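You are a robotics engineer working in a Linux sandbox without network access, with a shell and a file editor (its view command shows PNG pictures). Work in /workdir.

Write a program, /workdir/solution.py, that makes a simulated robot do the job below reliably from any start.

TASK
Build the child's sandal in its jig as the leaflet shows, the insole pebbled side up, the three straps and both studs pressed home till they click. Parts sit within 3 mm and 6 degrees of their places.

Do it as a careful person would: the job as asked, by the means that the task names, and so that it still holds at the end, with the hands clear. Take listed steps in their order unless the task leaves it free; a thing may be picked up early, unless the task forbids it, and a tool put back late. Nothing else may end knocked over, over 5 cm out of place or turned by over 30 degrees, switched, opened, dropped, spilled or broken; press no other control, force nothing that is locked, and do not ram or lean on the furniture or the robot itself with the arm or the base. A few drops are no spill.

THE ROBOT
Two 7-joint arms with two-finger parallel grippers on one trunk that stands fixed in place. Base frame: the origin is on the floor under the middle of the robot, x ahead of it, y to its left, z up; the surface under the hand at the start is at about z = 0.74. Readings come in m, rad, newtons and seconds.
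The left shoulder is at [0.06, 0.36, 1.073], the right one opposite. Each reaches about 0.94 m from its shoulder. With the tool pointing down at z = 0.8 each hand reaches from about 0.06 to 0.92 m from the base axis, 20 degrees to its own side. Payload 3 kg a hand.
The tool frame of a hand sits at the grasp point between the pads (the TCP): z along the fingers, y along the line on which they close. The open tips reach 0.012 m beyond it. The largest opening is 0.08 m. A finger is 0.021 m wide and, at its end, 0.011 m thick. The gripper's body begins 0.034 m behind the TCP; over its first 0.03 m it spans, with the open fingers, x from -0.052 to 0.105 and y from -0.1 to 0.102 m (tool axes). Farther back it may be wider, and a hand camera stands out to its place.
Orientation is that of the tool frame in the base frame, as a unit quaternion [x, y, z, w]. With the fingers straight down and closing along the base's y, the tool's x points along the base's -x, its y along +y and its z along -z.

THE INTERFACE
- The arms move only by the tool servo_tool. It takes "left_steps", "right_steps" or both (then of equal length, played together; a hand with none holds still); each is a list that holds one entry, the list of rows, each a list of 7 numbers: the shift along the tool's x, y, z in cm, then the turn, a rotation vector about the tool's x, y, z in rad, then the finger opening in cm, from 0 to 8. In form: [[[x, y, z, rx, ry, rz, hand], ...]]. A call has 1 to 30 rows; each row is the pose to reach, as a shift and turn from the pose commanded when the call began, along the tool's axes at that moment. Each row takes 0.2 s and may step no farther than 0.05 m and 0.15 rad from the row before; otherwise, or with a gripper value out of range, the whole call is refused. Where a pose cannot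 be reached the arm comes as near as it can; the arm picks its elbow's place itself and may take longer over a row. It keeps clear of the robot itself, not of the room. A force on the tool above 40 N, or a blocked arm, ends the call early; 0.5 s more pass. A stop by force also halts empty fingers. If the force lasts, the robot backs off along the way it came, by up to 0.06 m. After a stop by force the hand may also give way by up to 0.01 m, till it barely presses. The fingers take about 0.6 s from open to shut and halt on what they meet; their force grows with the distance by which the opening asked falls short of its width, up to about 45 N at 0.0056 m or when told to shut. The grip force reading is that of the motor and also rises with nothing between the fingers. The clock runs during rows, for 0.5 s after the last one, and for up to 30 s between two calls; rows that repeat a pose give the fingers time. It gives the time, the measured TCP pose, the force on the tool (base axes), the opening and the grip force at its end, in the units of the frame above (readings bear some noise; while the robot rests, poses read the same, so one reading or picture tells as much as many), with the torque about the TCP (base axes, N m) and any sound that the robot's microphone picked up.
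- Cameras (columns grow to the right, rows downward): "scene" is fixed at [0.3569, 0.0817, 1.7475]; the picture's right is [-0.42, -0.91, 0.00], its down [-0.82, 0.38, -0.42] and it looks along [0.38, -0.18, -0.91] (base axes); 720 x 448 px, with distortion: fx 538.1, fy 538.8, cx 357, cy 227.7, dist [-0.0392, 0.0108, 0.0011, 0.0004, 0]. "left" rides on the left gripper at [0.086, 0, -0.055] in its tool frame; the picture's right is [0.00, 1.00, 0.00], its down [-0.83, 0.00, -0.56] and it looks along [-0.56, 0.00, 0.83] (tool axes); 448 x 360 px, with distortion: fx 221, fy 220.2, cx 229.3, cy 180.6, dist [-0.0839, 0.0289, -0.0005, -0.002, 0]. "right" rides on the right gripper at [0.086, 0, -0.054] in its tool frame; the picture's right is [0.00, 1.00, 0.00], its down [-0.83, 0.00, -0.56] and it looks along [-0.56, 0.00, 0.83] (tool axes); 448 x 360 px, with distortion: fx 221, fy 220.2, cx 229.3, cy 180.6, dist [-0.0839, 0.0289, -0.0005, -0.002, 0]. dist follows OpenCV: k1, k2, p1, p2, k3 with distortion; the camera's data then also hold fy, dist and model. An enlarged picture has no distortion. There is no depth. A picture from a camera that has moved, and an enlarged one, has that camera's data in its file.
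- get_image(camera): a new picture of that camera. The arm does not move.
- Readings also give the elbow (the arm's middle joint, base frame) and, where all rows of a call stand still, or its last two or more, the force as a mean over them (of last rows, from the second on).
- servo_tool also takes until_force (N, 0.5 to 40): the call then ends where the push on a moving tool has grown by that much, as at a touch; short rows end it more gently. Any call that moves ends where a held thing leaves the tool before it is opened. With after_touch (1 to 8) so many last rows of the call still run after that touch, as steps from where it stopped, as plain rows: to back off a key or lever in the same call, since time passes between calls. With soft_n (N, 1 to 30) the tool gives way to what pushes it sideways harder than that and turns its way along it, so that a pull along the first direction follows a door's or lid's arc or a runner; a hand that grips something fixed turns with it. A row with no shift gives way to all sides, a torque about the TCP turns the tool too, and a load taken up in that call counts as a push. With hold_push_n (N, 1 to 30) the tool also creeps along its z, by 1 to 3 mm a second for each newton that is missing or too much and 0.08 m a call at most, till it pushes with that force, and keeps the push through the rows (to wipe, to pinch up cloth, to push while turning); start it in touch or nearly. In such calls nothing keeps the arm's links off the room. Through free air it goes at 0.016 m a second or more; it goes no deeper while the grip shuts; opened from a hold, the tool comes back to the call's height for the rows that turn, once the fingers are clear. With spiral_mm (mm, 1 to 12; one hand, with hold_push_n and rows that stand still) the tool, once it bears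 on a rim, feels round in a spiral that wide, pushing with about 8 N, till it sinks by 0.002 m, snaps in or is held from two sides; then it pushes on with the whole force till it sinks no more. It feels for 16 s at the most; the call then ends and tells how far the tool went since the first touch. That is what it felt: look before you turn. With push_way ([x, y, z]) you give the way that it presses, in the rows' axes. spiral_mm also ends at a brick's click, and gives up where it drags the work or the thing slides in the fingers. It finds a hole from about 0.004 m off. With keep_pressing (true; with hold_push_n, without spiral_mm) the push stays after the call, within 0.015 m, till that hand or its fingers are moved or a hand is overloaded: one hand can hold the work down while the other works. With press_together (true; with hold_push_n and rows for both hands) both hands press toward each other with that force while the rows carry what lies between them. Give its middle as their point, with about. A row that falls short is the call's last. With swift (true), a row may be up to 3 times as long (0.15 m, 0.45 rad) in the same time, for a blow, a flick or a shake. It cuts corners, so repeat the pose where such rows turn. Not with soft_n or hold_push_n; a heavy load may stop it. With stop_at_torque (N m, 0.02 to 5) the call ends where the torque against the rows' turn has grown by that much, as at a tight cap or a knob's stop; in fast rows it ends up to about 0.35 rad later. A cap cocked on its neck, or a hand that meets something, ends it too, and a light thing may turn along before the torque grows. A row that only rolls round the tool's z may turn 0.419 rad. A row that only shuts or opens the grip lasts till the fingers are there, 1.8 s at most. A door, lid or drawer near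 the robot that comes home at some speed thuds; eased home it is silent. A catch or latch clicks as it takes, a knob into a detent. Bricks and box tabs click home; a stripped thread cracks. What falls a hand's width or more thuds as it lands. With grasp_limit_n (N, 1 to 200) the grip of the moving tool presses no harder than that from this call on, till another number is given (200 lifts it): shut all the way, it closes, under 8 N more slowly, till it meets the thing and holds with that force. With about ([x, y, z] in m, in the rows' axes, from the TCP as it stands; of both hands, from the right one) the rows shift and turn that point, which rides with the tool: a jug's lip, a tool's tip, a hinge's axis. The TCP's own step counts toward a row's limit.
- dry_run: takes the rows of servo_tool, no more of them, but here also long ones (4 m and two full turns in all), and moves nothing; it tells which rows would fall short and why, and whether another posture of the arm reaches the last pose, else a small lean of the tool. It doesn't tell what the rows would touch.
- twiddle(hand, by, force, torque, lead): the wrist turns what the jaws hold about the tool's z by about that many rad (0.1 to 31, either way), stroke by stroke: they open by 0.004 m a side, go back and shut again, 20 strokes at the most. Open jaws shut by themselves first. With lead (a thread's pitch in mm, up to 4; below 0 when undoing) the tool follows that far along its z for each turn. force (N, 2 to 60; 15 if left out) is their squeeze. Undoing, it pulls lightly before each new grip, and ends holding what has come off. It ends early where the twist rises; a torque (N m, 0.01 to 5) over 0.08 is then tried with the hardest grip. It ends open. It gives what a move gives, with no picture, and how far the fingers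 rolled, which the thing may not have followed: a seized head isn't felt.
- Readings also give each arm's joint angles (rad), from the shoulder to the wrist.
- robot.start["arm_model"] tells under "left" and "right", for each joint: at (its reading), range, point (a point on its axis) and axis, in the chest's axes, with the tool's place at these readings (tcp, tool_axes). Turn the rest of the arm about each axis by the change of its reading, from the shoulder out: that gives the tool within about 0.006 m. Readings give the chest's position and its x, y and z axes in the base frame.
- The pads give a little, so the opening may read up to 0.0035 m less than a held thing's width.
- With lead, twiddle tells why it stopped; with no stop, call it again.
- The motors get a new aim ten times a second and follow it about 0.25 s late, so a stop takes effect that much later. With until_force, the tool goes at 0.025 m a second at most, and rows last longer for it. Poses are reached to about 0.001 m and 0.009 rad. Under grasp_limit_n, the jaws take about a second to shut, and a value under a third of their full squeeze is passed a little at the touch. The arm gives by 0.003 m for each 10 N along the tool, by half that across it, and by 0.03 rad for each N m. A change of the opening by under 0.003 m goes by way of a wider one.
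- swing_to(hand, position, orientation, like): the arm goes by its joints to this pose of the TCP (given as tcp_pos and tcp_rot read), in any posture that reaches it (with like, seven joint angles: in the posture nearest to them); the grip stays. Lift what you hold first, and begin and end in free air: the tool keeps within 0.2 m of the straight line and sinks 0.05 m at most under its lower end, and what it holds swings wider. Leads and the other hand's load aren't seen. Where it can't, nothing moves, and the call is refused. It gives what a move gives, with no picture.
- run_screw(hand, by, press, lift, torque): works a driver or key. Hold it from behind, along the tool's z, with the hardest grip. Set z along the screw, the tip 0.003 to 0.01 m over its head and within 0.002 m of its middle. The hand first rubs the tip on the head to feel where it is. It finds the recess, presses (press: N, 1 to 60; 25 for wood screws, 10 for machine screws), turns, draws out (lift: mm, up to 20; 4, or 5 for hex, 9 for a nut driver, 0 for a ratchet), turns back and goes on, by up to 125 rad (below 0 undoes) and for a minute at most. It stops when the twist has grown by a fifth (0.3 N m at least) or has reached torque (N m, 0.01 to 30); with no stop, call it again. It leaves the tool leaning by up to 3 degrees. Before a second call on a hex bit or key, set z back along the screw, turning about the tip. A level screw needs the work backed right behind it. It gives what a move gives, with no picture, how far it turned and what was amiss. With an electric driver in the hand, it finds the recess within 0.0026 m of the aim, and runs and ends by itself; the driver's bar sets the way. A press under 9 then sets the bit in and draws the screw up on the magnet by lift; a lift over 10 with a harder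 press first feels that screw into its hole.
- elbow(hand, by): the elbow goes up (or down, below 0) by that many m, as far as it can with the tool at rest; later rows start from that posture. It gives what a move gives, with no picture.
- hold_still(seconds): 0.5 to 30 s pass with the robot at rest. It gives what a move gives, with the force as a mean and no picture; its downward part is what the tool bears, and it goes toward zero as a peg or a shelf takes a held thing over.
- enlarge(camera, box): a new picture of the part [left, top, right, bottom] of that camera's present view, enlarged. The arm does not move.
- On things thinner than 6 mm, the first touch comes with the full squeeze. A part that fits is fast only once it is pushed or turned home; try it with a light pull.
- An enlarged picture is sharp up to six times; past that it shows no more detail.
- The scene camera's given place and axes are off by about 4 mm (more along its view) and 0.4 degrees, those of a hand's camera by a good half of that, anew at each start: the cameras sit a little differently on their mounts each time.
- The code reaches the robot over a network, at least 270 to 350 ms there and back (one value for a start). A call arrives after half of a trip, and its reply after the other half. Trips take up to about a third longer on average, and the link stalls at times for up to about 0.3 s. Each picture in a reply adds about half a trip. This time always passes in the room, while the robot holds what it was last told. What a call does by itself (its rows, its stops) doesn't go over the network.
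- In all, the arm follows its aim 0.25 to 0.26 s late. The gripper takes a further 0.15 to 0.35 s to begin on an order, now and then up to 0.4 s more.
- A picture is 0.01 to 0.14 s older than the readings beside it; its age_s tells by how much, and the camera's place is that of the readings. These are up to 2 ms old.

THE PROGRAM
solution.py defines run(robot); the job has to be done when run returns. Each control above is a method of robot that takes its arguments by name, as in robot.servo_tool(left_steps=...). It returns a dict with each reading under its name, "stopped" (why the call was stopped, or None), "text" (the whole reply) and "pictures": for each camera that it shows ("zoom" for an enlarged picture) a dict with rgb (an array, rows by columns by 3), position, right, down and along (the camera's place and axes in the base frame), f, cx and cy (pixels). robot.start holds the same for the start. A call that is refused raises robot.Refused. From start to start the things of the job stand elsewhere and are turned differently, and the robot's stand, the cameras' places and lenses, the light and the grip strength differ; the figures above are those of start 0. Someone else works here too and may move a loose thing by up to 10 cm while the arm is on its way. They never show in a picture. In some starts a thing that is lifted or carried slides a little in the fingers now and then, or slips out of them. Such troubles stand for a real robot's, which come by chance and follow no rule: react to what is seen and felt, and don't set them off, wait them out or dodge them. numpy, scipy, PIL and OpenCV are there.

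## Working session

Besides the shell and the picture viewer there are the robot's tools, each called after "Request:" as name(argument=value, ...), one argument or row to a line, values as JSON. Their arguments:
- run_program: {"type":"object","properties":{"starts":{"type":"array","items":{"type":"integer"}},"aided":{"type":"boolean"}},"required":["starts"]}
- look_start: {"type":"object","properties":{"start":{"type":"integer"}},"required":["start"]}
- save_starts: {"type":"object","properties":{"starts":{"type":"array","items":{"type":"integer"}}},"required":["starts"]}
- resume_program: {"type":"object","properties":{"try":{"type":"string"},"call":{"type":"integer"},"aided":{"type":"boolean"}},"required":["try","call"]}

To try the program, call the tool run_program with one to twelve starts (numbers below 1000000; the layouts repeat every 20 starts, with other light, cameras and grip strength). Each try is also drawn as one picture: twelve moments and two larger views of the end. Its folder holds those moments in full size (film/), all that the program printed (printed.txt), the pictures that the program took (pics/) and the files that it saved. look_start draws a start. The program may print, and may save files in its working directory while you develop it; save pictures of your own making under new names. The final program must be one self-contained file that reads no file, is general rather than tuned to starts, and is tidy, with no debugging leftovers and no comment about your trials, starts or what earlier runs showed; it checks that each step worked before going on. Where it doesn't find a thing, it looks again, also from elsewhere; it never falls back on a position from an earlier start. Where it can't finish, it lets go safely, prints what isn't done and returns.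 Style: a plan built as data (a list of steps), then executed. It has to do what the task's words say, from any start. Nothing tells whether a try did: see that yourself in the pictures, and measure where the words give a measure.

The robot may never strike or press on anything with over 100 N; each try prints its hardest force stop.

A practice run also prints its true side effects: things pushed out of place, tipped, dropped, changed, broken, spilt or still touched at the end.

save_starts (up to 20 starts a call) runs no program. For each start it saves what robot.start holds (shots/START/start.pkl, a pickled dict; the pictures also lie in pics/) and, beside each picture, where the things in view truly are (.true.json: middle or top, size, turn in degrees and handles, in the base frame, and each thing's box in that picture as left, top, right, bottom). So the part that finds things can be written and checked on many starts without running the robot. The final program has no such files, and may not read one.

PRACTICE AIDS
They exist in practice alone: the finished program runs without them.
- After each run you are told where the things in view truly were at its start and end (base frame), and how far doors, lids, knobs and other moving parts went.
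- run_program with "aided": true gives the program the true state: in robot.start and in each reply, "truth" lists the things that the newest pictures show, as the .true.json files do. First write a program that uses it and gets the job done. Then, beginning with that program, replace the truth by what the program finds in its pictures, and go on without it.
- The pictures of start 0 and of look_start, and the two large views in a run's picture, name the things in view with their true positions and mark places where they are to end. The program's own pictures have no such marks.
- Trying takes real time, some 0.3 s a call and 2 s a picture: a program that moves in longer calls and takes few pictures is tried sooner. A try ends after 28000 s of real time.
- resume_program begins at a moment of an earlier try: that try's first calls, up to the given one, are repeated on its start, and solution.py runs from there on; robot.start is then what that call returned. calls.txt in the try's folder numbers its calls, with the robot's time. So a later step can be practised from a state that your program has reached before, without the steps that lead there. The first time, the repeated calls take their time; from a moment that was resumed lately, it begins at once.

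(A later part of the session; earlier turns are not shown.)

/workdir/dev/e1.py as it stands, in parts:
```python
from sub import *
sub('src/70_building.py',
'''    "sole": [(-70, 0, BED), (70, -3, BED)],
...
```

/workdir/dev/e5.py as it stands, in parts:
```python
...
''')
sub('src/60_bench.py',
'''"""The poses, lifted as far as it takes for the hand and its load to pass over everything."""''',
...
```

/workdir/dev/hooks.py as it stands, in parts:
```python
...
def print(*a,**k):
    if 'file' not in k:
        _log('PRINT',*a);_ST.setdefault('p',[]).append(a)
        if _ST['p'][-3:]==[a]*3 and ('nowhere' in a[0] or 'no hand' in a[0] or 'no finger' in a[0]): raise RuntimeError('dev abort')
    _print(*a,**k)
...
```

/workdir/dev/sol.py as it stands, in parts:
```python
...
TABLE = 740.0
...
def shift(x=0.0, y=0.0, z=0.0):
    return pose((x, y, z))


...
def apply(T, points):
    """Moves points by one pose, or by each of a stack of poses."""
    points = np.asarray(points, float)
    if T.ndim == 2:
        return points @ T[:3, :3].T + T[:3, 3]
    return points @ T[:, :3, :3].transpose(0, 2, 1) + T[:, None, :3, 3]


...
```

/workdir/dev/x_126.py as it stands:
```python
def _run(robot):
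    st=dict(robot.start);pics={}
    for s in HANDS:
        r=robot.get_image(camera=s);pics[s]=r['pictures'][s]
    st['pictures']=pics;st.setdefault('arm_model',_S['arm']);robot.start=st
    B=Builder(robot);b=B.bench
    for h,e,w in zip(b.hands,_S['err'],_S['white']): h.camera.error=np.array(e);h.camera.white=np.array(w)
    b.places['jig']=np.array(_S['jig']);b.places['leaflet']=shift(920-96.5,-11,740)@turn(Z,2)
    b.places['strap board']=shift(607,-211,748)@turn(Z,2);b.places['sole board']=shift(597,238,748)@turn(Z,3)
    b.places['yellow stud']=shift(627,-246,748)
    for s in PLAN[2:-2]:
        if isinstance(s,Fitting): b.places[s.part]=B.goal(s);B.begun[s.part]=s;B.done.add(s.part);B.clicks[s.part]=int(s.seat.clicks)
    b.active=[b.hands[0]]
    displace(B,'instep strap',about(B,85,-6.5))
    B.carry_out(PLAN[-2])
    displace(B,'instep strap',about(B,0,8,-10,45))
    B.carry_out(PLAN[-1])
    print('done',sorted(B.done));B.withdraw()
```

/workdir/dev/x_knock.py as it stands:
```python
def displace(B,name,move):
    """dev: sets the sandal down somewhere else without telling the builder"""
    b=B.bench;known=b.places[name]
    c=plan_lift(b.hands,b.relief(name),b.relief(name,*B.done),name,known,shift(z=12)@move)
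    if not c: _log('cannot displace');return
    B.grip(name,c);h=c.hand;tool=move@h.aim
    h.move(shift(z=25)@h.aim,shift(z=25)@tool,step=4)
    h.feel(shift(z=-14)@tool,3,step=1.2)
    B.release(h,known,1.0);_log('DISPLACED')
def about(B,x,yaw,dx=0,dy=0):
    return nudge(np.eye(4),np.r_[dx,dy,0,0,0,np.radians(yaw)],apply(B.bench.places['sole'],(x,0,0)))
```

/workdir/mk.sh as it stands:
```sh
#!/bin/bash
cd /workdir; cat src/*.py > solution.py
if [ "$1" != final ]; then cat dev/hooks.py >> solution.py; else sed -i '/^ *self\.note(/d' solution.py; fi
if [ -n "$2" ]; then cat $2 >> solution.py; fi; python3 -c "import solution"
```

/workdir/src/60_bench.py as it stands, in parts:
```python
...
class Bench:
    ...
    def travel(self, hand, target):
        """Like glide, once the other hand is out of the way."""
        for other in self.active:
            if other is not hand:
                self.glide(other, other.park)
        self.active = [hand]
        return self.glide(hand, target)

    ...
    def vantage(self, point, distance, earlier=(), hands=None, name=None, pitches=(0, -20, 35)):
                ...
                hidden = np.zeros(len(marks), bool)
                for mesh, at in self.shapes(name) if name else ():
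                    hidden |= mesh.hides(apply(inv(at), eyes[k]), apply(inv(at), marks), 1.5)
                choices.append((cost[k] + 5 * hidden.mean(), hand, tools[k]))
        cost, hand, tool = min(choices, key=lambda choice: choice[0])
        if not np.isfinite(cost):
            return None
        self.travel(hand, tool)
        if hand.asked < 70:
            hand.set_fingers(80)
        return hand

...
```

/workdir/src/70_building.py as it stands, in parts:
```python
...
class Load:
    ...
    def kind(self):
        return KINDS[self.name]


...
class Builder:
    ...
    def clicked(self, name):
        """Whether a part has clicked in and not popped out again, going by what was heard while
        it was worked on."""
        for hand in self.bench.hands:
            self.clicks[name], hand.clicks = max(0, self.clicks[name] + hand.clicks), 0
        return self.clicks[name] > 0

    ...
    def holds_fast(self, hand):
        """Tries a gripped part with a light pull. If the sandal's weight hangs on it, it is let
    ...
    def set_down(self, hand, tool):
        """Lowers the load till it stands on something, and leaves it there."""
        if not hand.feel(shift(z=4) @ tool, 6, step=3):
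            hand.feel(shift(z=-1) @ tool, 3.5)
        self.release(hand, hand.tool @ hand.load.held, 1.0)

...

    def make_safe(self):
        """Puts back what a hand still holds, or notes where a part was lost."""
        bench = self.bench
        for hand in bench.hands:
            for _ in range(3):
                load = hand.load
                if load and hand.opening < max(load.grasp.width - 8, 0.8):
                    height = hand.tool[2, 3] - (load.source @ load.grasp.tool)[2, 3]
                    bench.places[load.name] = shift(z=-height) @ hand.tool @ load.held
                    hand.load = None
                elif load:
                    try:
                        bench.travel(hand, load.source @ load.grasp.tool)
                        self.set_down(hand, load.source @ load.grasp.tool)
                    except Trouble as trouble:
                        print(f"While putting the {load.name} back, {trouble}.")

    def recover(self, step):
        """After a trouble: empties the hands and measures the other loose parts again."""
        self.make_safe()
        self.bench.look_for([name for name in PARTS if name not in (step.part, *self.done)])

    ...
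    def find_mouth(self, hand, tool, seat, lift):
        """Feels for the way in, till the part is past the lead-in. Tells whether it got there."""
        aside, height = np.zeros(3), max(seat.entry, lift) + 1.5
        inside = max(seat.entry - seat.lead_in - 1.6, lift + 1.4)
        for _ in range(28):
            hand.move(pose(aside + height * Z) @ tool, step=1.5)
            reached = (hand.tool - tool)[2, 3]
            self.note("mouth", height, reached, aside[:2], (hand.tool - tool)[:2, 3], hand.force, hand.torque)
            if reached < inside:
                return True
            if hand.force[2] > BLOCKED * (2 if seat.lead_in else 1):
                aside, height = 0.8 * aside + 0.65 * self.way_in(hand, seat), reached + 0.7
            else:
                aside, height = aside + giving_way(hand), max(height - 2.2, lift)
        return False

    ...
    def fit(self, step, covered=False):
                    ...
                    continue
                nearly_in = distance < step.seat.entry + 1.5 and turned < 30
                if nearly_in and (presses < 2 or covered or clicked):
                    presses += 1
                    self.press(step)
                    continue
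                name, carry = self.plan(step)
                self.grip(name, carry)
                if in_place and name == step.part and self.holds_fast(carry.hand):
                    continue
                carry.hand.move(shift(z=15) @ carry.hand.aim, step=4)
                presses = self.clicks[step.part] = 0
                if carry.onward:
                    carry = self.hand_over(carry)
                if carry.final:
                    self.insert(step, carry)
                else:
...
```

```bash
cd /workdir && cp dev/final_049.py solution.py; cut -c1-190 runs/052_start126/dev.txt | grep -v -e ' push ' | head -120
```

```text
[8 789s] picked instep strap 23.80
[10 796s] felt 3 at [-0.3,0.,23.6] [-0.2,0.7,-2.3]
[13 800s] DISPLACED
[20 813s] measure yellow stud True (626.8,-244.8,755.6) y4.9 t0.7 [0.65, 0.81] 0.58
[20 813s] plan yellow stud right final w22 tilt 1/0 0.95
[26 828s] picked yellow stud 20.50
[32 836s] hold 0.78 0.79 1.03
[32 836s] load shift [0.1,-0.1,2.9] rot [0.,0.,-0.] open 20.50
[34 838s] hold 0.79 0.81 1.17
[34 838s] load shift [-0.,0.,-0.] rot [0.,0.,-0.] open 20.50
[35 841s] mouth 8.50 8.19 [0.,0.] [0.1,0.9] [0.3,1.1,1.5] [0.,-10.,10.]
[36 842s] mouth 6.30 7.59 [0.,0.1] [0.2,1.6] [0.,0.8,1.7] [-10.,0.,30.]
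[37 843s] SOUND heard: snap
[37 843s] mouth 4.10 6.39 [0.,0.2] [0.1,1.9] [-0.4,2.1,3.2] [90.,70.,0.]
[38 844s] mouth 1.90 6.19 [-0.,0.4] [0.3,2.2] [-0.2,0.5,6.7] [170.,40.,-10.]
[39 846s] mouth 0.00 5.99 [-0.,0.4] [1.1,2.8] [-2.7,2.9,10.5] [80.,50.,-30.]
[40 848s] mouth 6.69 6.09 [-0.5,0.8] [0.1,1.3] [0.9,0.1,-1.6] [90.,-30.,30.]
[41 849s] mouth 4.49 6.09 [-0.4,0.8] [-0.2,1.] [0.7,1.1,2.1] [120.,-30.,20.]
[42 850s] mouth 2.29 5.99 [-0.3,0.9] [-0.2,1.] [-1.4,2.1,7.4] [80.,50.,-10.]
[43 851s] mouth 0.09 5.99 [-0.4,1.1] [0.1,1.5] [-1.1,1.4,10.5] [50.,50.,10.]
[44 853s] mouth 6.69 6.09 [-0.8,1.4] [-0.5,1.6] [1.7,0.8,1.2] [90.,-30.,10.]
[45 854s] mouth 4.49 6.09 [-0.6,1.5] [-0.5,2.] [1.3,0.6,3.] [30.,10.,-20.]
[46 856s] mouth 2.29 6.09 [-0.5,1.5] [-0.5,1.8] [-0.4,0.1,7.6] [40.,60.,10.]
[47 857s] mouth 0.09 5.89 [-0.5,1.5] [0.1,2.9] [-1.4,-0.3,11.6] [-30.,70.,20.]
[48 859s] mouth 6.59 5.99 [-1.1,1.1] [-1.7,1.5] [0.2,0.7,-1.9] [80.,-60.,50.]
[49 860s] mouth 4.39 5.99 [-1.,1.1] [-1.1,1.9] [-2.6,0.3,2.1] [20.,50.,0.]
[50 861s] mouth 2.19 5.99 [-1.3,1.2] [-0.9,2.2] [-2.8,0.,6.] [-40.,50.,60.]
[51 862s] mouth 0.00 5.99 [-1.5,1.2] [-0.7,2.3] [-3.5,0.4,9.5] [-10.,80.,0.]
[52 864s] mouth 6.69 6.09 [-1.9,1.] [-2.1,0.4] [-0.5,-0.1,-2.] [10.,50.,40.]
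[53 865s] mouth 4.49 5.99 [-1.9,1.] [-2.1,1.] [-1.4,-0.7,3.9] [-20.,50.,40.]
[54 867s] mouth 2.29 5.89 [-2.,0.9] [-1.8,1.4] [-1.6,-1.,7.3] [-70.,50.,10.]
[55 868s] mouth 0.09 5.79 [-2.2,0.8] [-1.3,2.2] [-3.5,-1.1,10.8] [-150.,30.,30.]
[56 870s] mouth 6.49 6.09 [-2.4,0.5] [-2.9,1.2] [-0.2,-0.4,-1.6] [-10.,10.,-10.]
[57 871s] mouth 4.29 5.99 [-2.4,0.4] [-2.7,1.3] [-0.7,-1.,4.1] [-10.,10.,20.]
[58 872s] mouth 2.09 5.99 [-2.4,0.4] [-2.6,1.2] [-1.3,0.1,5.9] [10.,-20.,-10.]
[59 873s] mouth 0.00 5.99 [-2.6,0.4] [-2.4,1.5] [-2.6,-1.1,10.4] [-40.,40.,-20.]
[60 875s] mouth 6.69 6.29 [-2.6,0.] [-3.1,-0.1] [-0.6,0.3,-2.6] [60.,-20.,0.]
[61 876s] mouth 4.49 6.29 [-2.7,0.1] [-2.9,0.3] [-1.3,-0.1,1.5] [40.,10.,20.]
[62 878s] mouth 2.29 5.99 [-2.8,0.1] [-2.7,0.6] [-1.4,-1.4,7.5] [-40.,50.,40.]
[62 878s] PRINT yellow stud: the yellow stud found no way in; looking again.
[64 881s] STOP stopped (right hand): the force on the tool passed its limit at 44 N (the readings are from after the stop); the commanded pose is now the measured one
[64 881s] SOUND heard: pop
[64 881s] PRINT While putting the yellow stud back, the right hand was stopped (stopped (right hand): the force on the tool passed its limit at 44 N (the readings are from after the stop); t
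[65 882s] STOP stopped (right hand): the force on the tool passed its limit at 46 N (the readings are from after the stop); the commanded pose is now the measured one
[65 882s] PRINT While putting the yellow stud back, the right hand was stopped (stopped (right hand): the force on the tool passed its limit at 46 N (the readings are from after the stop); t
[66 883s] STOP stopped (right hand): the force on the tool passed its limit at 50 N (the readings are from after the stop); the commanded pose is now the measured one
[66 883s] SOUND heard: snap
[66 883s] PRINT While putting the yellow stud back, the right hand was stopped (stopped (right hand): the force on the tool passed its limit at 50 N (the readings are from after the stop); t
[66 883s] PRINT Starting the step over, because the yellow stud found no way in.
[67 885s] STOP stopped (right hand): the force on the tool passed its limit at 45 N (the readings are from after the stop); the commanded pose is now the measured one
[67 885s] SOUND heard: pop
[67 885s] PRINT While putting the yellow stud back, the right hand was stopped (stopped (right hand): the force on the tool passed its limit at 45 N (the readings are from after the stop); t
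[68 886s] STOP stopped (right hand): the force on the tool passed its limit at 49 N (the readings are from after the stop); the commanded pose is now the measured one
[68 886s] PRINT While putting the yellow stud back, the right hand was stopped (stopped (right hand): the force on the tool passed its limit at 49 N (the readings are from after the stop); t
[69 887s] STOP stopped (right hand): the force on the tool passed its limit at 49 N (the readings are from after the stop); the commanded pose is now the measured one
[69 887s] PRINT While putting the yellow stud back, the right hand was stopped (stopped (right hand): the force on the tool passed its limit at 49 N (the readings are from after the stop); t
[72 894s] SOUND heard: thud
[76 899s] sight yellow stud [('(1024.7,168.2,746.5) y-1.0 t0.0', 0.0), ('(981.1,0.7,754.5) y-1.0 t0.0', 0.0), ('(1018.4,167.1,749.1) y-1.0 t0.0', 0.0)] 1.14
[82 910s] sight yellow stud [('(512.7,-505.6,764.6) y161.2 t116.9', 0.61)] 1.13
[88 921s] measure yellow stud False (512.7,-505.6,764.6) y161.2 t116.9 [0.0, 0.01] 1.58
[94 931s] sight yellow stud [('(664.9,-41.1,786.5) y-0.4 t0.0', 0.5), ('(880.2,-111.9,754.5) y-1.0 t0.0', 0.0), ('(878.1,-110.8,752.4) y-3.8 t45.0', 0.0)] 1.24
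[100 942s] measure yellow stud False (664.9,-41.1,786.5) y-0.4 t0.0 [-1, 0.01] 2.14
[106 954s] sight yellow stud [('(505.6,656.8,750.1) y109.7 t157.4', 0.83), ('(504.7,659.9,749.8) y-3.6 t21.7', 0.77), ('(479.6,663.8,747.4) y13.7 t23.0', 0.75)] 1.12
[112 966s] measure yellow stud False (505.6,656.8,750.1) y109.7 t157.4 [0.08, 0.02] 1.68
[119 981s] sight yellow stud [('(284.2,-194.1,749.4) y-56.7 t89.0', 0.76), ('(288.8,-199.6,752.9) y-56.0 t89.4', 0.74)] 1.33
[125 994s] measure yellow stud False (284.2,-194.1,749.4) y-56.7 t89.0 [-1, -1] 1.18
[129 1001s] sight yellow stud [('(698.8,-547.7,774.8) y16.7 t25.9', 0.8), ('(704.5,-575.4,765.6) y-3.6 t26.3', 0.79), ('(706.4,-585.9,762.2) y-4.9 t29.4', 0.74)] 1.22
[136 1015s] measure yellow stud False (698.8,-547.7,774.8) y16.7 t25.9 [0.03, 0.01] 1.79
[142 1025s] measure yellow stud False (704.5,-575.4,765.6) y-3.6 t26.3 [0.0, -1] 1.87
[148 1036s] sight yellow stud [('(642.3,-539.3,751.5) y-6.4 t42.1', 0.36), ('(693.6,-543.9,785.5) y1.2 t62.6', 0.35), ('(642.3,-540.5,746.4) y-8.5 t13.0', 0.31)] 1.69
[154 1046s] measure yellow stud False (642.3,-539.3,751.5) y-6.4 t42.1 [0.12, 0.05] 1.59
[160 1056s] measure yellow stud False (693.6,-543.9,785.5) y1.2 t62.6 [0.0, 0.01] 1.46
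[166 1069s] sight yellow stud [('(963.7,35.3,746.5) y-1.0 t0.0', 0.0), ('(872.9,122.3,754.5) y-1.0 t0.0', 0.0), ('(893.9,-7.1,754.5) y-1.0 t0.0', 0.0)] 0.89
[170 1080s] sight yellow stud [('(484.9,644.7,755.9) y1.8 t15.2', 0.81), ('(485.7,634.1,762.2) y-2.8 t16.5', 0.78), ('(534.1,1.1,754.5) y-1.0 t0.0', 0.0)] 0.91
[174 1088s] measure yellow stud False (484.9,644.7,755.9) y1.8 t15.2 [0.19, 0.2] 1.75
[178 1095s] measure yellow stud False (485.7,634.1,762.2) y-2.8 t16.5 [0.17, 0.17] 1.59
[178 1095s] PRINT yellow stud: the yellow stud is nowhere in sight; looking again.
[180 1102s] STOP stopped (right hand): the force on the tool passed its limit at 40 N (the readings are from after the stop); the commanded pose is now the measured one
[180 1102s] PRINT While putting the yellow stud back, the right hand was stopped (stopped (right hand): the force on the tool passed its limit at 40 N (the readings are from after the stop);
[181 1103s] STOP stopped (right hand): the force on the tool passed its limit at 43 N (the readings are from after the stop); the commanded pose is now the measured one
[181 1103s] PRINT While putting the yellow stud back, the right hand was stopped (stopped (right hand): the force on the tool passed its limit at 43 N (the readings are from after the stop);
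[182 1104s] STOP stopped (right hand): the force on the tool passed its limit at 60 N (the readings are from after the stop); the commanded pose is now the measured one
[182 1104s] PRINT While putting the yellow stud back, the right hand was stopped (stopped (right hand): the force on the tool passed its limit at 60 N (the readings are from after the stop);
[182 1104s] PRINT Starting the step over, because the yellow stud is nowhere in sight.
[183 1106s] STOP stopped (right hand): the force on the tool passed its limit at 40 N (the readings are from after the stop); the commanded pose is now the measured one
[183 1106s] PRINT While putting the yellow stud back, the right hand was stopped (stopped (right hand): the force on the tool passed its limit at 40 N (the readings are from after the stop);
[184 1107s] STOP stopped (right hand): the force on the tool passed its limit at 40 N (the readings are from after the stop); the commanded pose is now the measured one
[184 1107s] PRINT While putting the yellow stud back, the right hand was stopped (stopped (right hand): the force on the tool passed its limit at 40 N (the readings are from after the stop);
[185 1108s] STOP stopped (right hand): the force on the tool passed its limit at 40 N (the readings are from after the stop); the commanded pose is now the measured one
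[185 1108s] PRINT While putting the yellow stud back, the right hand was stopped (stopped (right hand): the force on the tool passed its limit at 40 N (the readings are from after the stop);
[191 1117s] sight yellow stud [('(965.2,167.6,763.5) y-1.0 t0.0', 0.0), ('(902.1,199.1,754.5) y-1.0 t0.0', 0.0), ('(889.2,179.7,772.5) y-1.0 t0.0', 0.0)] 1.20
[197 1128s] sight yellow stud [('(686.3,-19.4,764.1) y9.0 t58.5', 0.6)] 1.27
[203 1138s] measure yellow stud False (686.3,-19.4,764.1) y9.0 t58.5 [0.0, 0.04] 1.30
[209 1149s] sight yellow stud [('(569.3,-8.1,757.4) y0.6 t32.6', 0.99), ('(514.3,28.9,746.5) y-1.0 t0.0', 0.0), ('(515.8,27.6,746.5) y-1.0 t0.0', 0.0)] 1.24
[215 1160s] measure yellow stud False (569.3,-8.1,757.4) y0.6 t32.6 [0.0, 0.0] 1.42
[222 1175s] sight yellow stud [('(482.3,656.6,750.4) y-4.1 t27.1', 0.36), ('(991.7,25.2,746.5) y-1.0 t0.0', 0.0), ('(691.7,31.1,763.5) y-1.0 t0.0', 0.0)] 1.12
[226 1183s] measure yellow stud False (482.3,656.6,750.4) y-4.1 t27.1 [0.08, 0.04] 1.71
[233 1197s] sight yellow stud [('(908.6,-103.4,746.5) y-1.0 t0.0', 0.0), ('(890.6,-116.1,760.3) y6.4 t45.0', 0.0)] 1.29
[239 1207s] sight yellow stud [] 1.12
[245 1219s] sight yellow stud [('(857.3,-145.5,786.4) y-26.2 t57.8', 0.12), ('(690.1,-388.3,744.4) y-10.0 t0.0', 0.0), ('(854.6,-90.3,754.5) y-1.0 t0.0', 0.0)] 1.47
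[251 1234s] sight yellow stud [('(857.4,114.4,763.5) y-1.0 t0.0', 0.0), ('(917.2,25.2,746.5) y-1.0 t0.0', 0.0), ('(875.4,101.6,752.4) y-3.8 t45.0', 0.0)] 0.77
[255 1242s] sight yellow stud [('(509.5,649.3,748.7) y5.1 t0.0', 0.43), ('(906.7,91.9,754.5) y-1.0 t0.0', 0.0), ('(899.2,84.5,752.3) y-5.0 t45.0', 0.0)] 0.91
[259 1249s] measure yellow stud False (509.5,649.3,748.7) y5.1 t0.0 [0.13, 0.03] 1.59
[259 1249s] PRINT yellow stud: the yellow stud is nowhere in sight; looking again.
[263 1259s] felt 6 at [0.7,-0.1,38.2] [-0.4,-2.3,4.2]
[271 1270s] measure yellow stud False (627.5,-244.8,794.6) y4.8 t1.1 [-1, -1] 1.42
[275 1277s] measure yellow stud False (627.5,-244.8,794.6) y4.8 t1.1 [-1, -1] 1.33
[279 1284s] sight yellow stud [('(881.2,-115.9,754.5) y-1.0 t0.0', 0.0), ('(874.9,-120.2,760.4) y-3.8 t45.0', 0.0)] 1.24
[283 1291s] sight yellow stud [('(275.3,142.7,744.6) y4.9 t0.0', 0.09)] 1.71
[287 1299s] sight yellow stud [('(680.5,-316.8,760.2) y12.1 t0.0', 0.01)] 1.00
[291 1307s] sight yellow stud [('(532.6,6.3,763.5) y-1.0 t0.0', 0.0), ('(532.3,6.6,763.5) y-1.0 t0.0', 0.0), ('(703.9,17.1,754.5) y-1.0 t0.0', 0.0)] 1.67
[295 1315s] sight yellow stud [('(503.3,652.8,753.2) y-9.2 t153.3', 0.78), ('(504.7,661.3,751.1) y-16.8 t18.0', 0.54), ('(905.8,156.9,746.5) y-1.0 t0.0', 0.0)] 0.80
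[300 1325s] measure yellow stud False (503.3,652.8,753.2) y-9.2 t153.3 [0.09, 0.05] 1.68
[305 1335s] sight yellow stud [] 1.13
[309 1343s] sight yellow stud [('(519.6,94.1,759.6) y-2.5 t0.0', 0.0), ('(519.3,94.3,759.3) y-26.7 t0.0', 0.0)] 0.86
[313 1351s] sight yellow stud [('(520.0,-301.1,764.4) y-52.7 t93.8', 0.0)] 1.35
[318 1361s] sight yellow stud [('(644.4,51.0,757.6) y-2.8 t31.5', 0.89), ('(705.6,26.3,762.8) y148.6 t133.2', 0.77), ('(702.8,21.2,763.5) y-1.0 t0.0', 0.0)] 1.12
[322 1369s] measure yellow stud False (644.4,51.0,757.6) y-2.8 t31.5 [0.0, 0.01] 1.62
[326 1376s] measure yellow stud False (705.6,26.3,762.8) y148.6 t133.2 [0.0, 0.09] 1.88
[331 1389s] sight yellow stud [('(526.2,10.8,754.5) y-1.0 t0.0', 0.0), ('(525.6,10.6,754.5) y-1.0 t0.0', 0.0), ('(528.3,24.6,760.3) y3.0 t45.0', 0.0)] 1.15
```

```bash
cd /workdir; md5sum solution.py; python3 - <<'E'
import pickle,numpy as np
f=open('runs/052_start126/rec.pkl','rb');k=-1
while True:
    try: n,kw,x=pickle.load(f)
    except Exception: break
    k+=1
    if (8<=k<=13 or 61<=k<=73) and not isinstance(x,str):
        rows=kw.get('right_steps') or kw.get('left_steps');side='right' if 'right_steps' in kw or kw.get('hand')=='right' else 'left'
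        print(k,n,side,None if not rows else (len(rows[0]),np.round(rows[0][-1],2).tolist()),x.get(side+'_tcp_pos'),x.get(side+'_ft_force'),x.get(side+'_opening'),(x['stopped'] or '')[:70])
E
```

```text
bdaee8705f192ff09465181b9c480ae3  solution.py
8 servo_tool left (2, [0.0, 0.0, 0.0, -0.0, 0.0, -0.0, 0.0]) [0.6291, 0.0291, 0.8215] [-0.8, -0.2, -0.5] 0.0238 
9 servo_tool left (10, [1.6, 0.19, -2.08, -0.04, 0.0, 0.11, 0.0]) [0.6316, 0.0376, 0.8459] [0.4, -0.4, -2.8] 0.0238 
10 servo_tool left (30, [-1.21, 0.0, 3.33, -0.0, -0.0, 0.0, 0.0]) [0.6306, 0.0372, 0.8312] [-0.2, 0.7, -2.3] 0.0238 stopped in row 16 (left hand): the force on the tool changed by as muc
11 servo_tool left (1, [0.03, -0.0, -0.09, -0.0, -0.0, 0.0, 0.0]) [0.6308, 0.0373, 0.8317] [0.0, -0.2, -2.8] 0.0238 
12 servo_tool left (2, [0.0, 0.0, 0.0, -0.0, -0.0, 0.0, 2.9]) [0.6306, 0.0372, 0.8319] [0.7, -0.3, -0.1] 0.0285 
13 servo_tool left (7, [0.68, -0.0, -1.88, 0.0, -0.0, 0.0, 2.9]) [0.631, 0.0372, 0.8524] [-0.9, 0.8, 0.2] 0.0285 
61 servo_tool right (2, [0.01, 0.0, 0.22, -0.0, 0.0, -0.0, 0.0]) [0.6262, 0.0181, 0.8456] [-1.3, -0.1, 1.5] 0.0205 
62 servo_tool right (2, [0.01, -0.0, 0.22, -0.0, 0.0, -0.0, 0.0]) [0.6264, 0.0184, 0.8453] [-1.4, -1.4, 7.5] 0.0205 
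63 servo_tool right (1, [-0.0, -0.0, -2.27, -0.0, 0.0, -0.0, 0.0]) [0.6271, 0.0178, 0.863] [0.3, -0.1, -1.7] 0.0205 
64 swing_to right None [0.637, -0.2336, 0.8286] [0.6, 1.1, 0.3] 0.0207 stopped (right hand): the force on the tool passed its limit at 44 N (
65 swing_to right None [0.6374, -0.236, 0.8289] [-0.5, 0.9, 2.9] 0.0207 stopped (right hand): the force on the tool passed its limit at 46 N (
66 swing_to right None [0.6382, -0.2378, 0.8289] [1.7, 1.1, 4.3] 0.0207 stopped (right hand): the force on the tool passed its limit at 50 N (
67 swing_to right None [0.6396, -0.2379, 0.829] [0.7, 2.2, 4.0] 0.0207 stopped (right hand): the force on the tool passed its limit at 45 N (
68 swing_to right None [0.6405, -0.2386, 0.8289] [1.9, 0.9, 5.1] 0.0207 stopped (right hand): the force on the tool passed its limit at 49 N (
69 swing_to right None [0.6406, -0.2375, 0.8282] [1.2, 1.5, 5.1] 0.0207 stopped (right hand): the force on the tool passed its limit at 49 N (
70 swing_to right None [0.5375, 0.0146, 0.9485] [0.0, 0.1, -0.3] 0.0207 
71 hold_still left None [0.3808, 0.55, 0.9998] [0.6, 0.2, 0.7] 0.0797 
72 servo_tool right (2, [0.0, 0.0, 0.0, 0.0, 0.0, 0.0, 8.0]) [0.537, 0.016, 0.9485] [-0.3, -0.7, -0.1] 0.0796 
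73 enlarge left None None None None 
```

View /workdir/runs/052_start126/film.png

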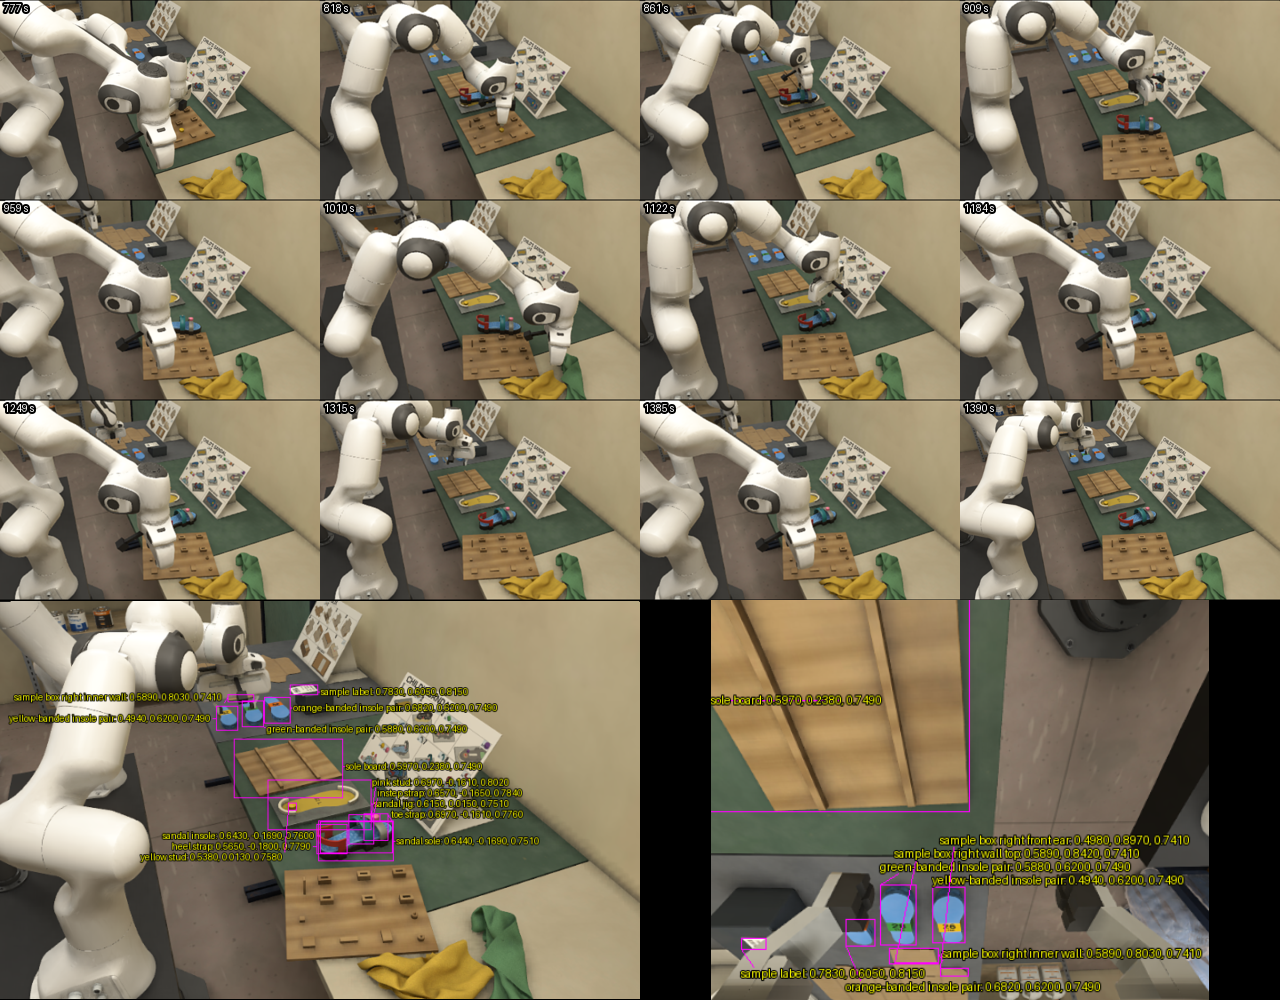

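```bash
cd /workdir && python3 - <<'E'
p='src/70_building.py';s=open(p).read()
def rep(a,b):
    global s
    assert s.count(a)==1,a
    s=s.replace(a,b)
a=s.index('    def make_safe(self):');b=s.index('    def recover(self')
s=s[:a]+'''    def put_back(self, hand, on_the_spot):
        """Returns the load to where it was taken from, or sets it down straight below."""
        load = hand.load
        if on_the_spot:
            lowest = apply(hand.tool @ load.held, load.kind.mesh.points)[:, 2].min()
            tool = shift(z=TABLE - lowest) @ hand.aim
        else:
            tool = load.source @ load.grasp.tool
            self.bench.travel(hand, tool)
        self.set_down(hand, tool)

    def make_safe(self):
        """Puts back what a hand still holds, or notes where a part was lost. A part that has
        clicked in is not carried off, as the sandal hangs on it."""
        bench = self.bench
        for hand in bench.hands:
            for tried in range(3):
                load = hand.load
                if load and hand.opening < max(load.grasp.width - 8, 0.8):
                    height = hand.tool[2, 3] - (load.source @ load.grasp.tool)[2, 3]
                    bench.places[load.name] = shift(z=-height) @ hand.tool @ load.held
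                    hand.load = None
                elif load:
                    try:
                        self.put_back(hand, tried or self.clicked(load.name))
                    except Trouble as trouble:
                        print(f"While putting the {load.name} back, {trouble}.")

'''+s[b:]
rep('''        """Feels for the way in, till the part is past the lead-in. Tells whether it got there."""''',
    '''        """Feels for the way in, till the part clicks or is past the lead-in. Tells whether it got
        there."""''')
rep("            if reached < inside:\n","            if reached < inside or seat.clicks and self.clicked(hand.load.name):\n")
rep('''                if in_place and name == step.part and self.holds_fast(carry.hand):''',
    '''                if (in_place or clicked) and name == step.part and self.holds_fast(carry.hand):''')
open(p,'w').write(s)
p='src/60_bench.py';s=open(p).read()
rep("        if hand.asked < 70:\n","        if hand.asked < 70 and not hand.load:\n")
open(p,'w').write(s)
E
cd dev; echo "_ST['max']=230" >> x_126.py; cat st126.txt x_knock.py x_126.py > x.py; cd .. && ./mk.sh dev dev/x.py
```

```text
(no output)
```

Request:
resume_program(
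  try="050_start126",
  call=437,
  aided=true,
)

```text
start 126: the program ran to its end; ended at 1109 s after 154 calls; force stops 0; side effects: none; picture: runs/053_start126/film.png
truly, at the start (base frame, m): sandal jig middle [0.615, 0.015, 0.751], turned -90.0 degrees; sandal sole middle [0.599, 0.177, 0.769], turned -87.0 degrees; heel ring middle [0.505, -0.305, 0.76], turned -88.0 degrees; heel core middle [0.493, -0.246, 0.76], turned -88.0 degrees; shank middle [0.585, -0.302, 0.76], turned -88.0 degrees; ball cushion middle [0.662, -0.294, 0.76], turned -88.0 degrees; sandal insole middle [0.594, 0.302, 0.762], turned -87.0 degrees; toe strap middle [0.708, -0.125, 0.774], turned 16.0 degrees; instep strap middle [0.647, -0.217, 0.782], turned 173.0 degrees; heel strap middle [0.678, -0.411, 0.752], turned 3.0 degrees; pink stud middle [0.804, -0.313, 0.746], turned -16.0 degrees; yellow stud middle [0.569, -0.166, 0.754], turned -121.0 degrees; sole board middle [0.597, 0.238, 0.749], turned -87.0 degrees; strap board middle [0.607, -0.211, 0.766], turned -88.0 degrees; sandal leaflet middle [0.92, -0.011, 0.873], turned -88.0 degrees; yellow duster middle [0.601, -0.574, 0.754]
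truly, at the end (base frame, m): sandal jig middle [0.615, 0.015, 0.751], turned -90.0 degrees; sandal sole middle [0.614, 0.015, 0.763], turned -89.0 degrees; sandal insole middle [0.615, 0.015, 0.772], turned -89.0 degrees; toe strap middle [0.668, 0.015, 0.788], turned 90.0 degrees; instep strap middle [0.628, 0.018, 0.796], turned -89.0 degrees; heel strap middle [0.535, 0.015, 0.791], turned -89.0 degrees; pink stud middle [0.668, 0.015, 0.814], turned -8.0 degrees; yellow stud middle [0.628, 0.018, 0.83], turned -72.0 degrees; yellow duster middle [0.601, -0.574, 0.754]; green-banded insole pair middle [0.588, 0.62, 0.749], turned 178.0 degrees; orange-banded insole pair middle [0.682, 0.62, 0.749], turned -178.0 degrees; sample box right inner wall middle [0.589, 0.803, 0.741], turned to 0.0 degrees (shut 90.0, open 0.0); sample box right wall top middle [0.589, 0.842, 0.741], turned to 0.0 degrees (shut 90.0, open 0.0); sample label middle [0.783, 0.605, 0.815], turned -90.0 degrees
truly, parts that move: sample box right inner wall turns from 90 (shut) to 0 (open) degrees: 0 at the start, 0 to 0 on the way, 0 at the end; sample box right wall top turns from 90 (shut) to 0 (open) degrees: 0 at the start, 0 to 0 on the way, 0 at the end
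The sandal has left its seat; setting it back by the instep strap.
The sandal has left its seat; setting it back by the instep strap.
done ['core', 'cushion', 'heel strap', 'insole', 'instep strap', 'pink stud', 'ring', 'shank', 'sole', 'toe strap', 'yellow stud']
```

```bash
cd /workdir && cp dev/final_049.py solution.py; cut -c1-190 runs/053_start126/dev.txt | head -110
```

```text
[8 789s] picked instep strap 23.40
[10 796s] felt 3 at [-0.3,0.8,23.8] [-0.2,0.5,-1.8]
[13 800s] DISPLACED
[20 813s] measure yellow stud True (627.3,-245.0,755.4) y2.7 t0.5 [0.84, 0.84] 0.64
[20 813s] plan yellow stud right final w22 tilt 1/0 1.02
[26 829s] picked yellow stud 20.90
[32 836s] hold 0.76 0.77 1.54
[32 836s] load shift [0.,0.4,0.3] rot [0.,0.,-0.] open 20.90
[34 838s] hold 0.81 0.80 1.34
[34 838s] load shift [0.,0.,0.1] rot [0.,0.,-0.] open 20.90
[35 841s] mouth 8.50 9.19 [0.,0.] [0.3,-0.1] [1.6,0.7,0.5] [30.,40.,0.]
[36 842s] mouth 6.30 9.09 [0.1,0.1] [0.1,0.9] [1.3,-1.,3.9] [20.,-10.,0.]
[37 843s] mouth 4.10 8.59 [0.3,-0.] [0.5,-0.] [-0.7,-1.2,8.] [40.,10.,-10.]
[38 844s] mouth 1.90 8.49 [0.2,-0.1] [0.9,-0.] [-1.6,-1.7,11.7] [40.,40.,-30.]
[39 846s] mouth 9.19 9.09 [-0.3,-0.6] [-0.2,-1.] [1.8,-1.2,0.7] [-20.,-20.,10.]
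[40 848s] mouth 6.99 8.59 [-0.1,-0.7] [0.,-1.] [0.3,-2.2,4.1] [30.,20.,-30.]
[41 849s] mouth 4.79 8.39 [-0.1,-0.9] [0.3,-1.7] [2.,-0.6,4.9] [40.,20.,-50.]
[42 850s] mouth 2.59 8.29 [0.1,-0.9] [0.4,-1.4] [-0.7,-3.5,9.8] [40.,0.,10.]
[43 852s] mouth 8.99 9.29 [-0.1,-1.4] [-1.,-1.4] [-0.3,0.3,0.5] [0.,40.,0.]
[44 853s] mouth 6.79 7.39 [-0.1,-1.4] [-0.6,-1.1] [0.7,1.,0.6] [20.,20.,10.]
[45 854s] mouth 4.59 6.39 [-0.,-1.3] [-0.5,-1.3] [-0.7,1.2,2.4] [40.,0.,-30.]
[46 856s] SOUND heard: snap
[46 856s] mouth 2.39 5.59 [-0.1,-1.2] [-0.3,0.4] [-2.2,2.2,6.8] [90.,100.,-20.]
[47 857s] push 7.49 [0.4,3.,7.3] [140.,80.,-10.] 1
[48 858s] push 7.39 [-1.6,2.1,8.3] [100.,80.,-50.] 1
[49 859s] push 7.39 [-1.3,2.9,10.] [90.,70.,-10.] 1
[58 875s] measure yellow stud True (629.6,20.2,835.7) y44.2 t0.0 [0.72, 0.83] 0.77
[58 875s] offset yellow stud [6.4,0.] [0.6,2.3,5.9] base (629.0,17.8,792.6) y0.1 t0.0
[62 881s] measure sole False (614.9,15.2,763.0) y0.1 t0.0 [0.27, 0.24] 3.38
[62 881s] trace 0.20 [0.,0.,0.,0.,0.,0.]
[66 908s] trace 0.57 [-1.7,18.2,10.6,-3.3,-4.4,1.3]
[66 908s] trace 0.57 [-1.7,18.2,10.6,-3.3,-4.4,1.3]
[70 917s] measure instep strap True (627.8,22.0,797.5) y-7.4 t2.9 [0.67, 0.71] 1.79
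[70 917s] PRINT The sandal has left its seat; setting it back by the instep strap.
[77 933s] picked instep strap 23.10
[79 939s] mouth 11.50 11.38 [0.,0.] [-0.3,-0.6] [-0.3,0.5,-1.9] [70.,0.,10.]
[80 941s] mouth 9.30 9.48 [-0.,0.] [-0.2,0.4] [-0.3,-0.7,-2.4] [30.,-20.,10.]
[81 942s] mouth 7.10 7.88 [-0.1,-0.] [0.4,0.5] [1.2,0.7,-0.5] [-10.,100.,50.]
[82 943s] mouth 4.90 4.58 [0.1,0.] [0.4,0.6] [1.2,-0.1,-1.5] [20.,-10.,50.]
[83 944s] mouth 2.70 1.88 [0.2,0.] [0.4,0.6] [-0.7,-0.2,-2.] [40.,-30.,20.]
[84 946s] push 1.68 [-0.3,0.6,-2.1] [20.,20.,50.] 1
[85 947s] push 1.58 [-2.1,0.7,4.] [120.,60.,10.] 1
[86 949s] push 1.58 [-3.7,3.2,10.9] [110.,120.,10.] 1
[95 962s] measure yellow stud True (629.0,18.2,830.4) y47.9 t0.6 [0.78, 0.86] 0.66
[95 962s] offset yellow stud [0.7,0.6] [-0.1,-0.,0.7] base (629.0,18.2,792.6) y0.2 t0.0
[95 962s] DONE yellow stud
[101 974s] picked instep strap 23.50
[103 983s] felt 3 at [-0.2,0.6,24.5] [-0.7,-0.2,-3.2]
[106 988s] DISPLACED
[111 997s] measure sole False (614.9,15.2,763.0) y0.1 t0.0 [0.0, 0.03] 3.06
[111 997s] trace 0.02 [0.,0.,0.,0.,0.,0.]
[115 1019s] trace 0.26 [-8.,41.6,4.9,-9.9,67.2,4.9]
[119 1040s] trace 0.53 [-9.7,35.5,11.2,-11.2,57.1,2.9]
[123 1047s] measure instep strap True (618.3,76.4,796.2) y8.1 t17.0 [0.73, 0.72] 1.71
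[123 1047s] PRINT The sandal has left its seat; setting it back by the instep strap.
[129 1059s] picked instep strap 23.30
[131 1069s] mouth 11.50 11.09 [0.,0.] [0.3,0.2] [-0.8,-0.7,-1.9] [0.,-40.,30.]
[132 1070s] mouth 9.30 8.99 [-0.1,-0.1] [0.3,0.1] [0.6,0.1,-1.8] [-60.,-20.,-10.]
[133 1071s] mouth 7.10 7.19 [-0.,-0.1] [0.5,0.2] [0.8,0.1,-2.6] [-10.,-20.,0.]
[134 1072s] mouth 4.90 6.79 [0.1,-0.] [0.7,-0.3] [2.,1.1,1.3] [0.,170.,-80.]
[135 1074s] mouth 2.70 2.69 [0.2,0.1] [0.2,0.1] [0.8,1.5,-2.4] [0.,20.,-20.]
[136 1075s] push 0.79 [0.1,0.1,-1.5] [30.,10.,10.] 1
[137 1076s] push 0.29 [0.5,0.,2.3] [100.,180.,-20.] 1
[138 1077s] push 0.09 [1.3,-0.9,2.3] [140.,250.,-10.] 1
[139 1078s] push 0.09 [1.6,-1.5,3.3] [170.,210.,-20.] 1
[140 1080s] push -0.11 [0.,0.4,3.6] [250.,190.,-50.] 1
[149 1094s] measure sole True (614.4,15.0,761.9) y0.7 t0.0 [0.66, 0.64] 3.61
[153 1103s] check sole [0.6601400050948087, 0.6525442568883978] (np.float64(0.9062613056939394), np.float64(0.5569121988029493))
[153 1103s] check insole [0.9243882743789248, 0.7549456040025228] (np.float64(1.2071405717878054), np.float64(0.6792166263256382))
[153 1103s] check toe strap [0.8091256321378353, 0.7392059100070559] (np.float64(0.7302162568325635), np.float64(0.2810867465180755))
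[153 1103s] check instep strap [0.7452494334318964, 0.6659576073687589] (np.float64(1.1522551728696993), np.float64(0.3427750977859286))
[153 1103s] check heel strap [0.7768106331852812, 0.7601568835935986] (np.float64(1.3100065288526943), np.float64(1.0164217030501186))
[153 1103s] check pink stud [0.878503230905548, 0.8877563711732266] (np.float64(0.49675492643814073), np.float64(0.45904821613242125))
[153 1103s] check yellow stud [0.8181697828391149, 0.886959658378584] (np.float64(0.8752489787313587), np.float64(0.00125406619847406))
[153 1103s] PRINT done ['core', 'cushion', 'heel strap', 'insole', 'instep strap', 'pink stud', 'ring', 'shank', 'sole', 'toe strap', 'yellow stud']
[154 1109s] END real 318.39 cpu 67.58
```

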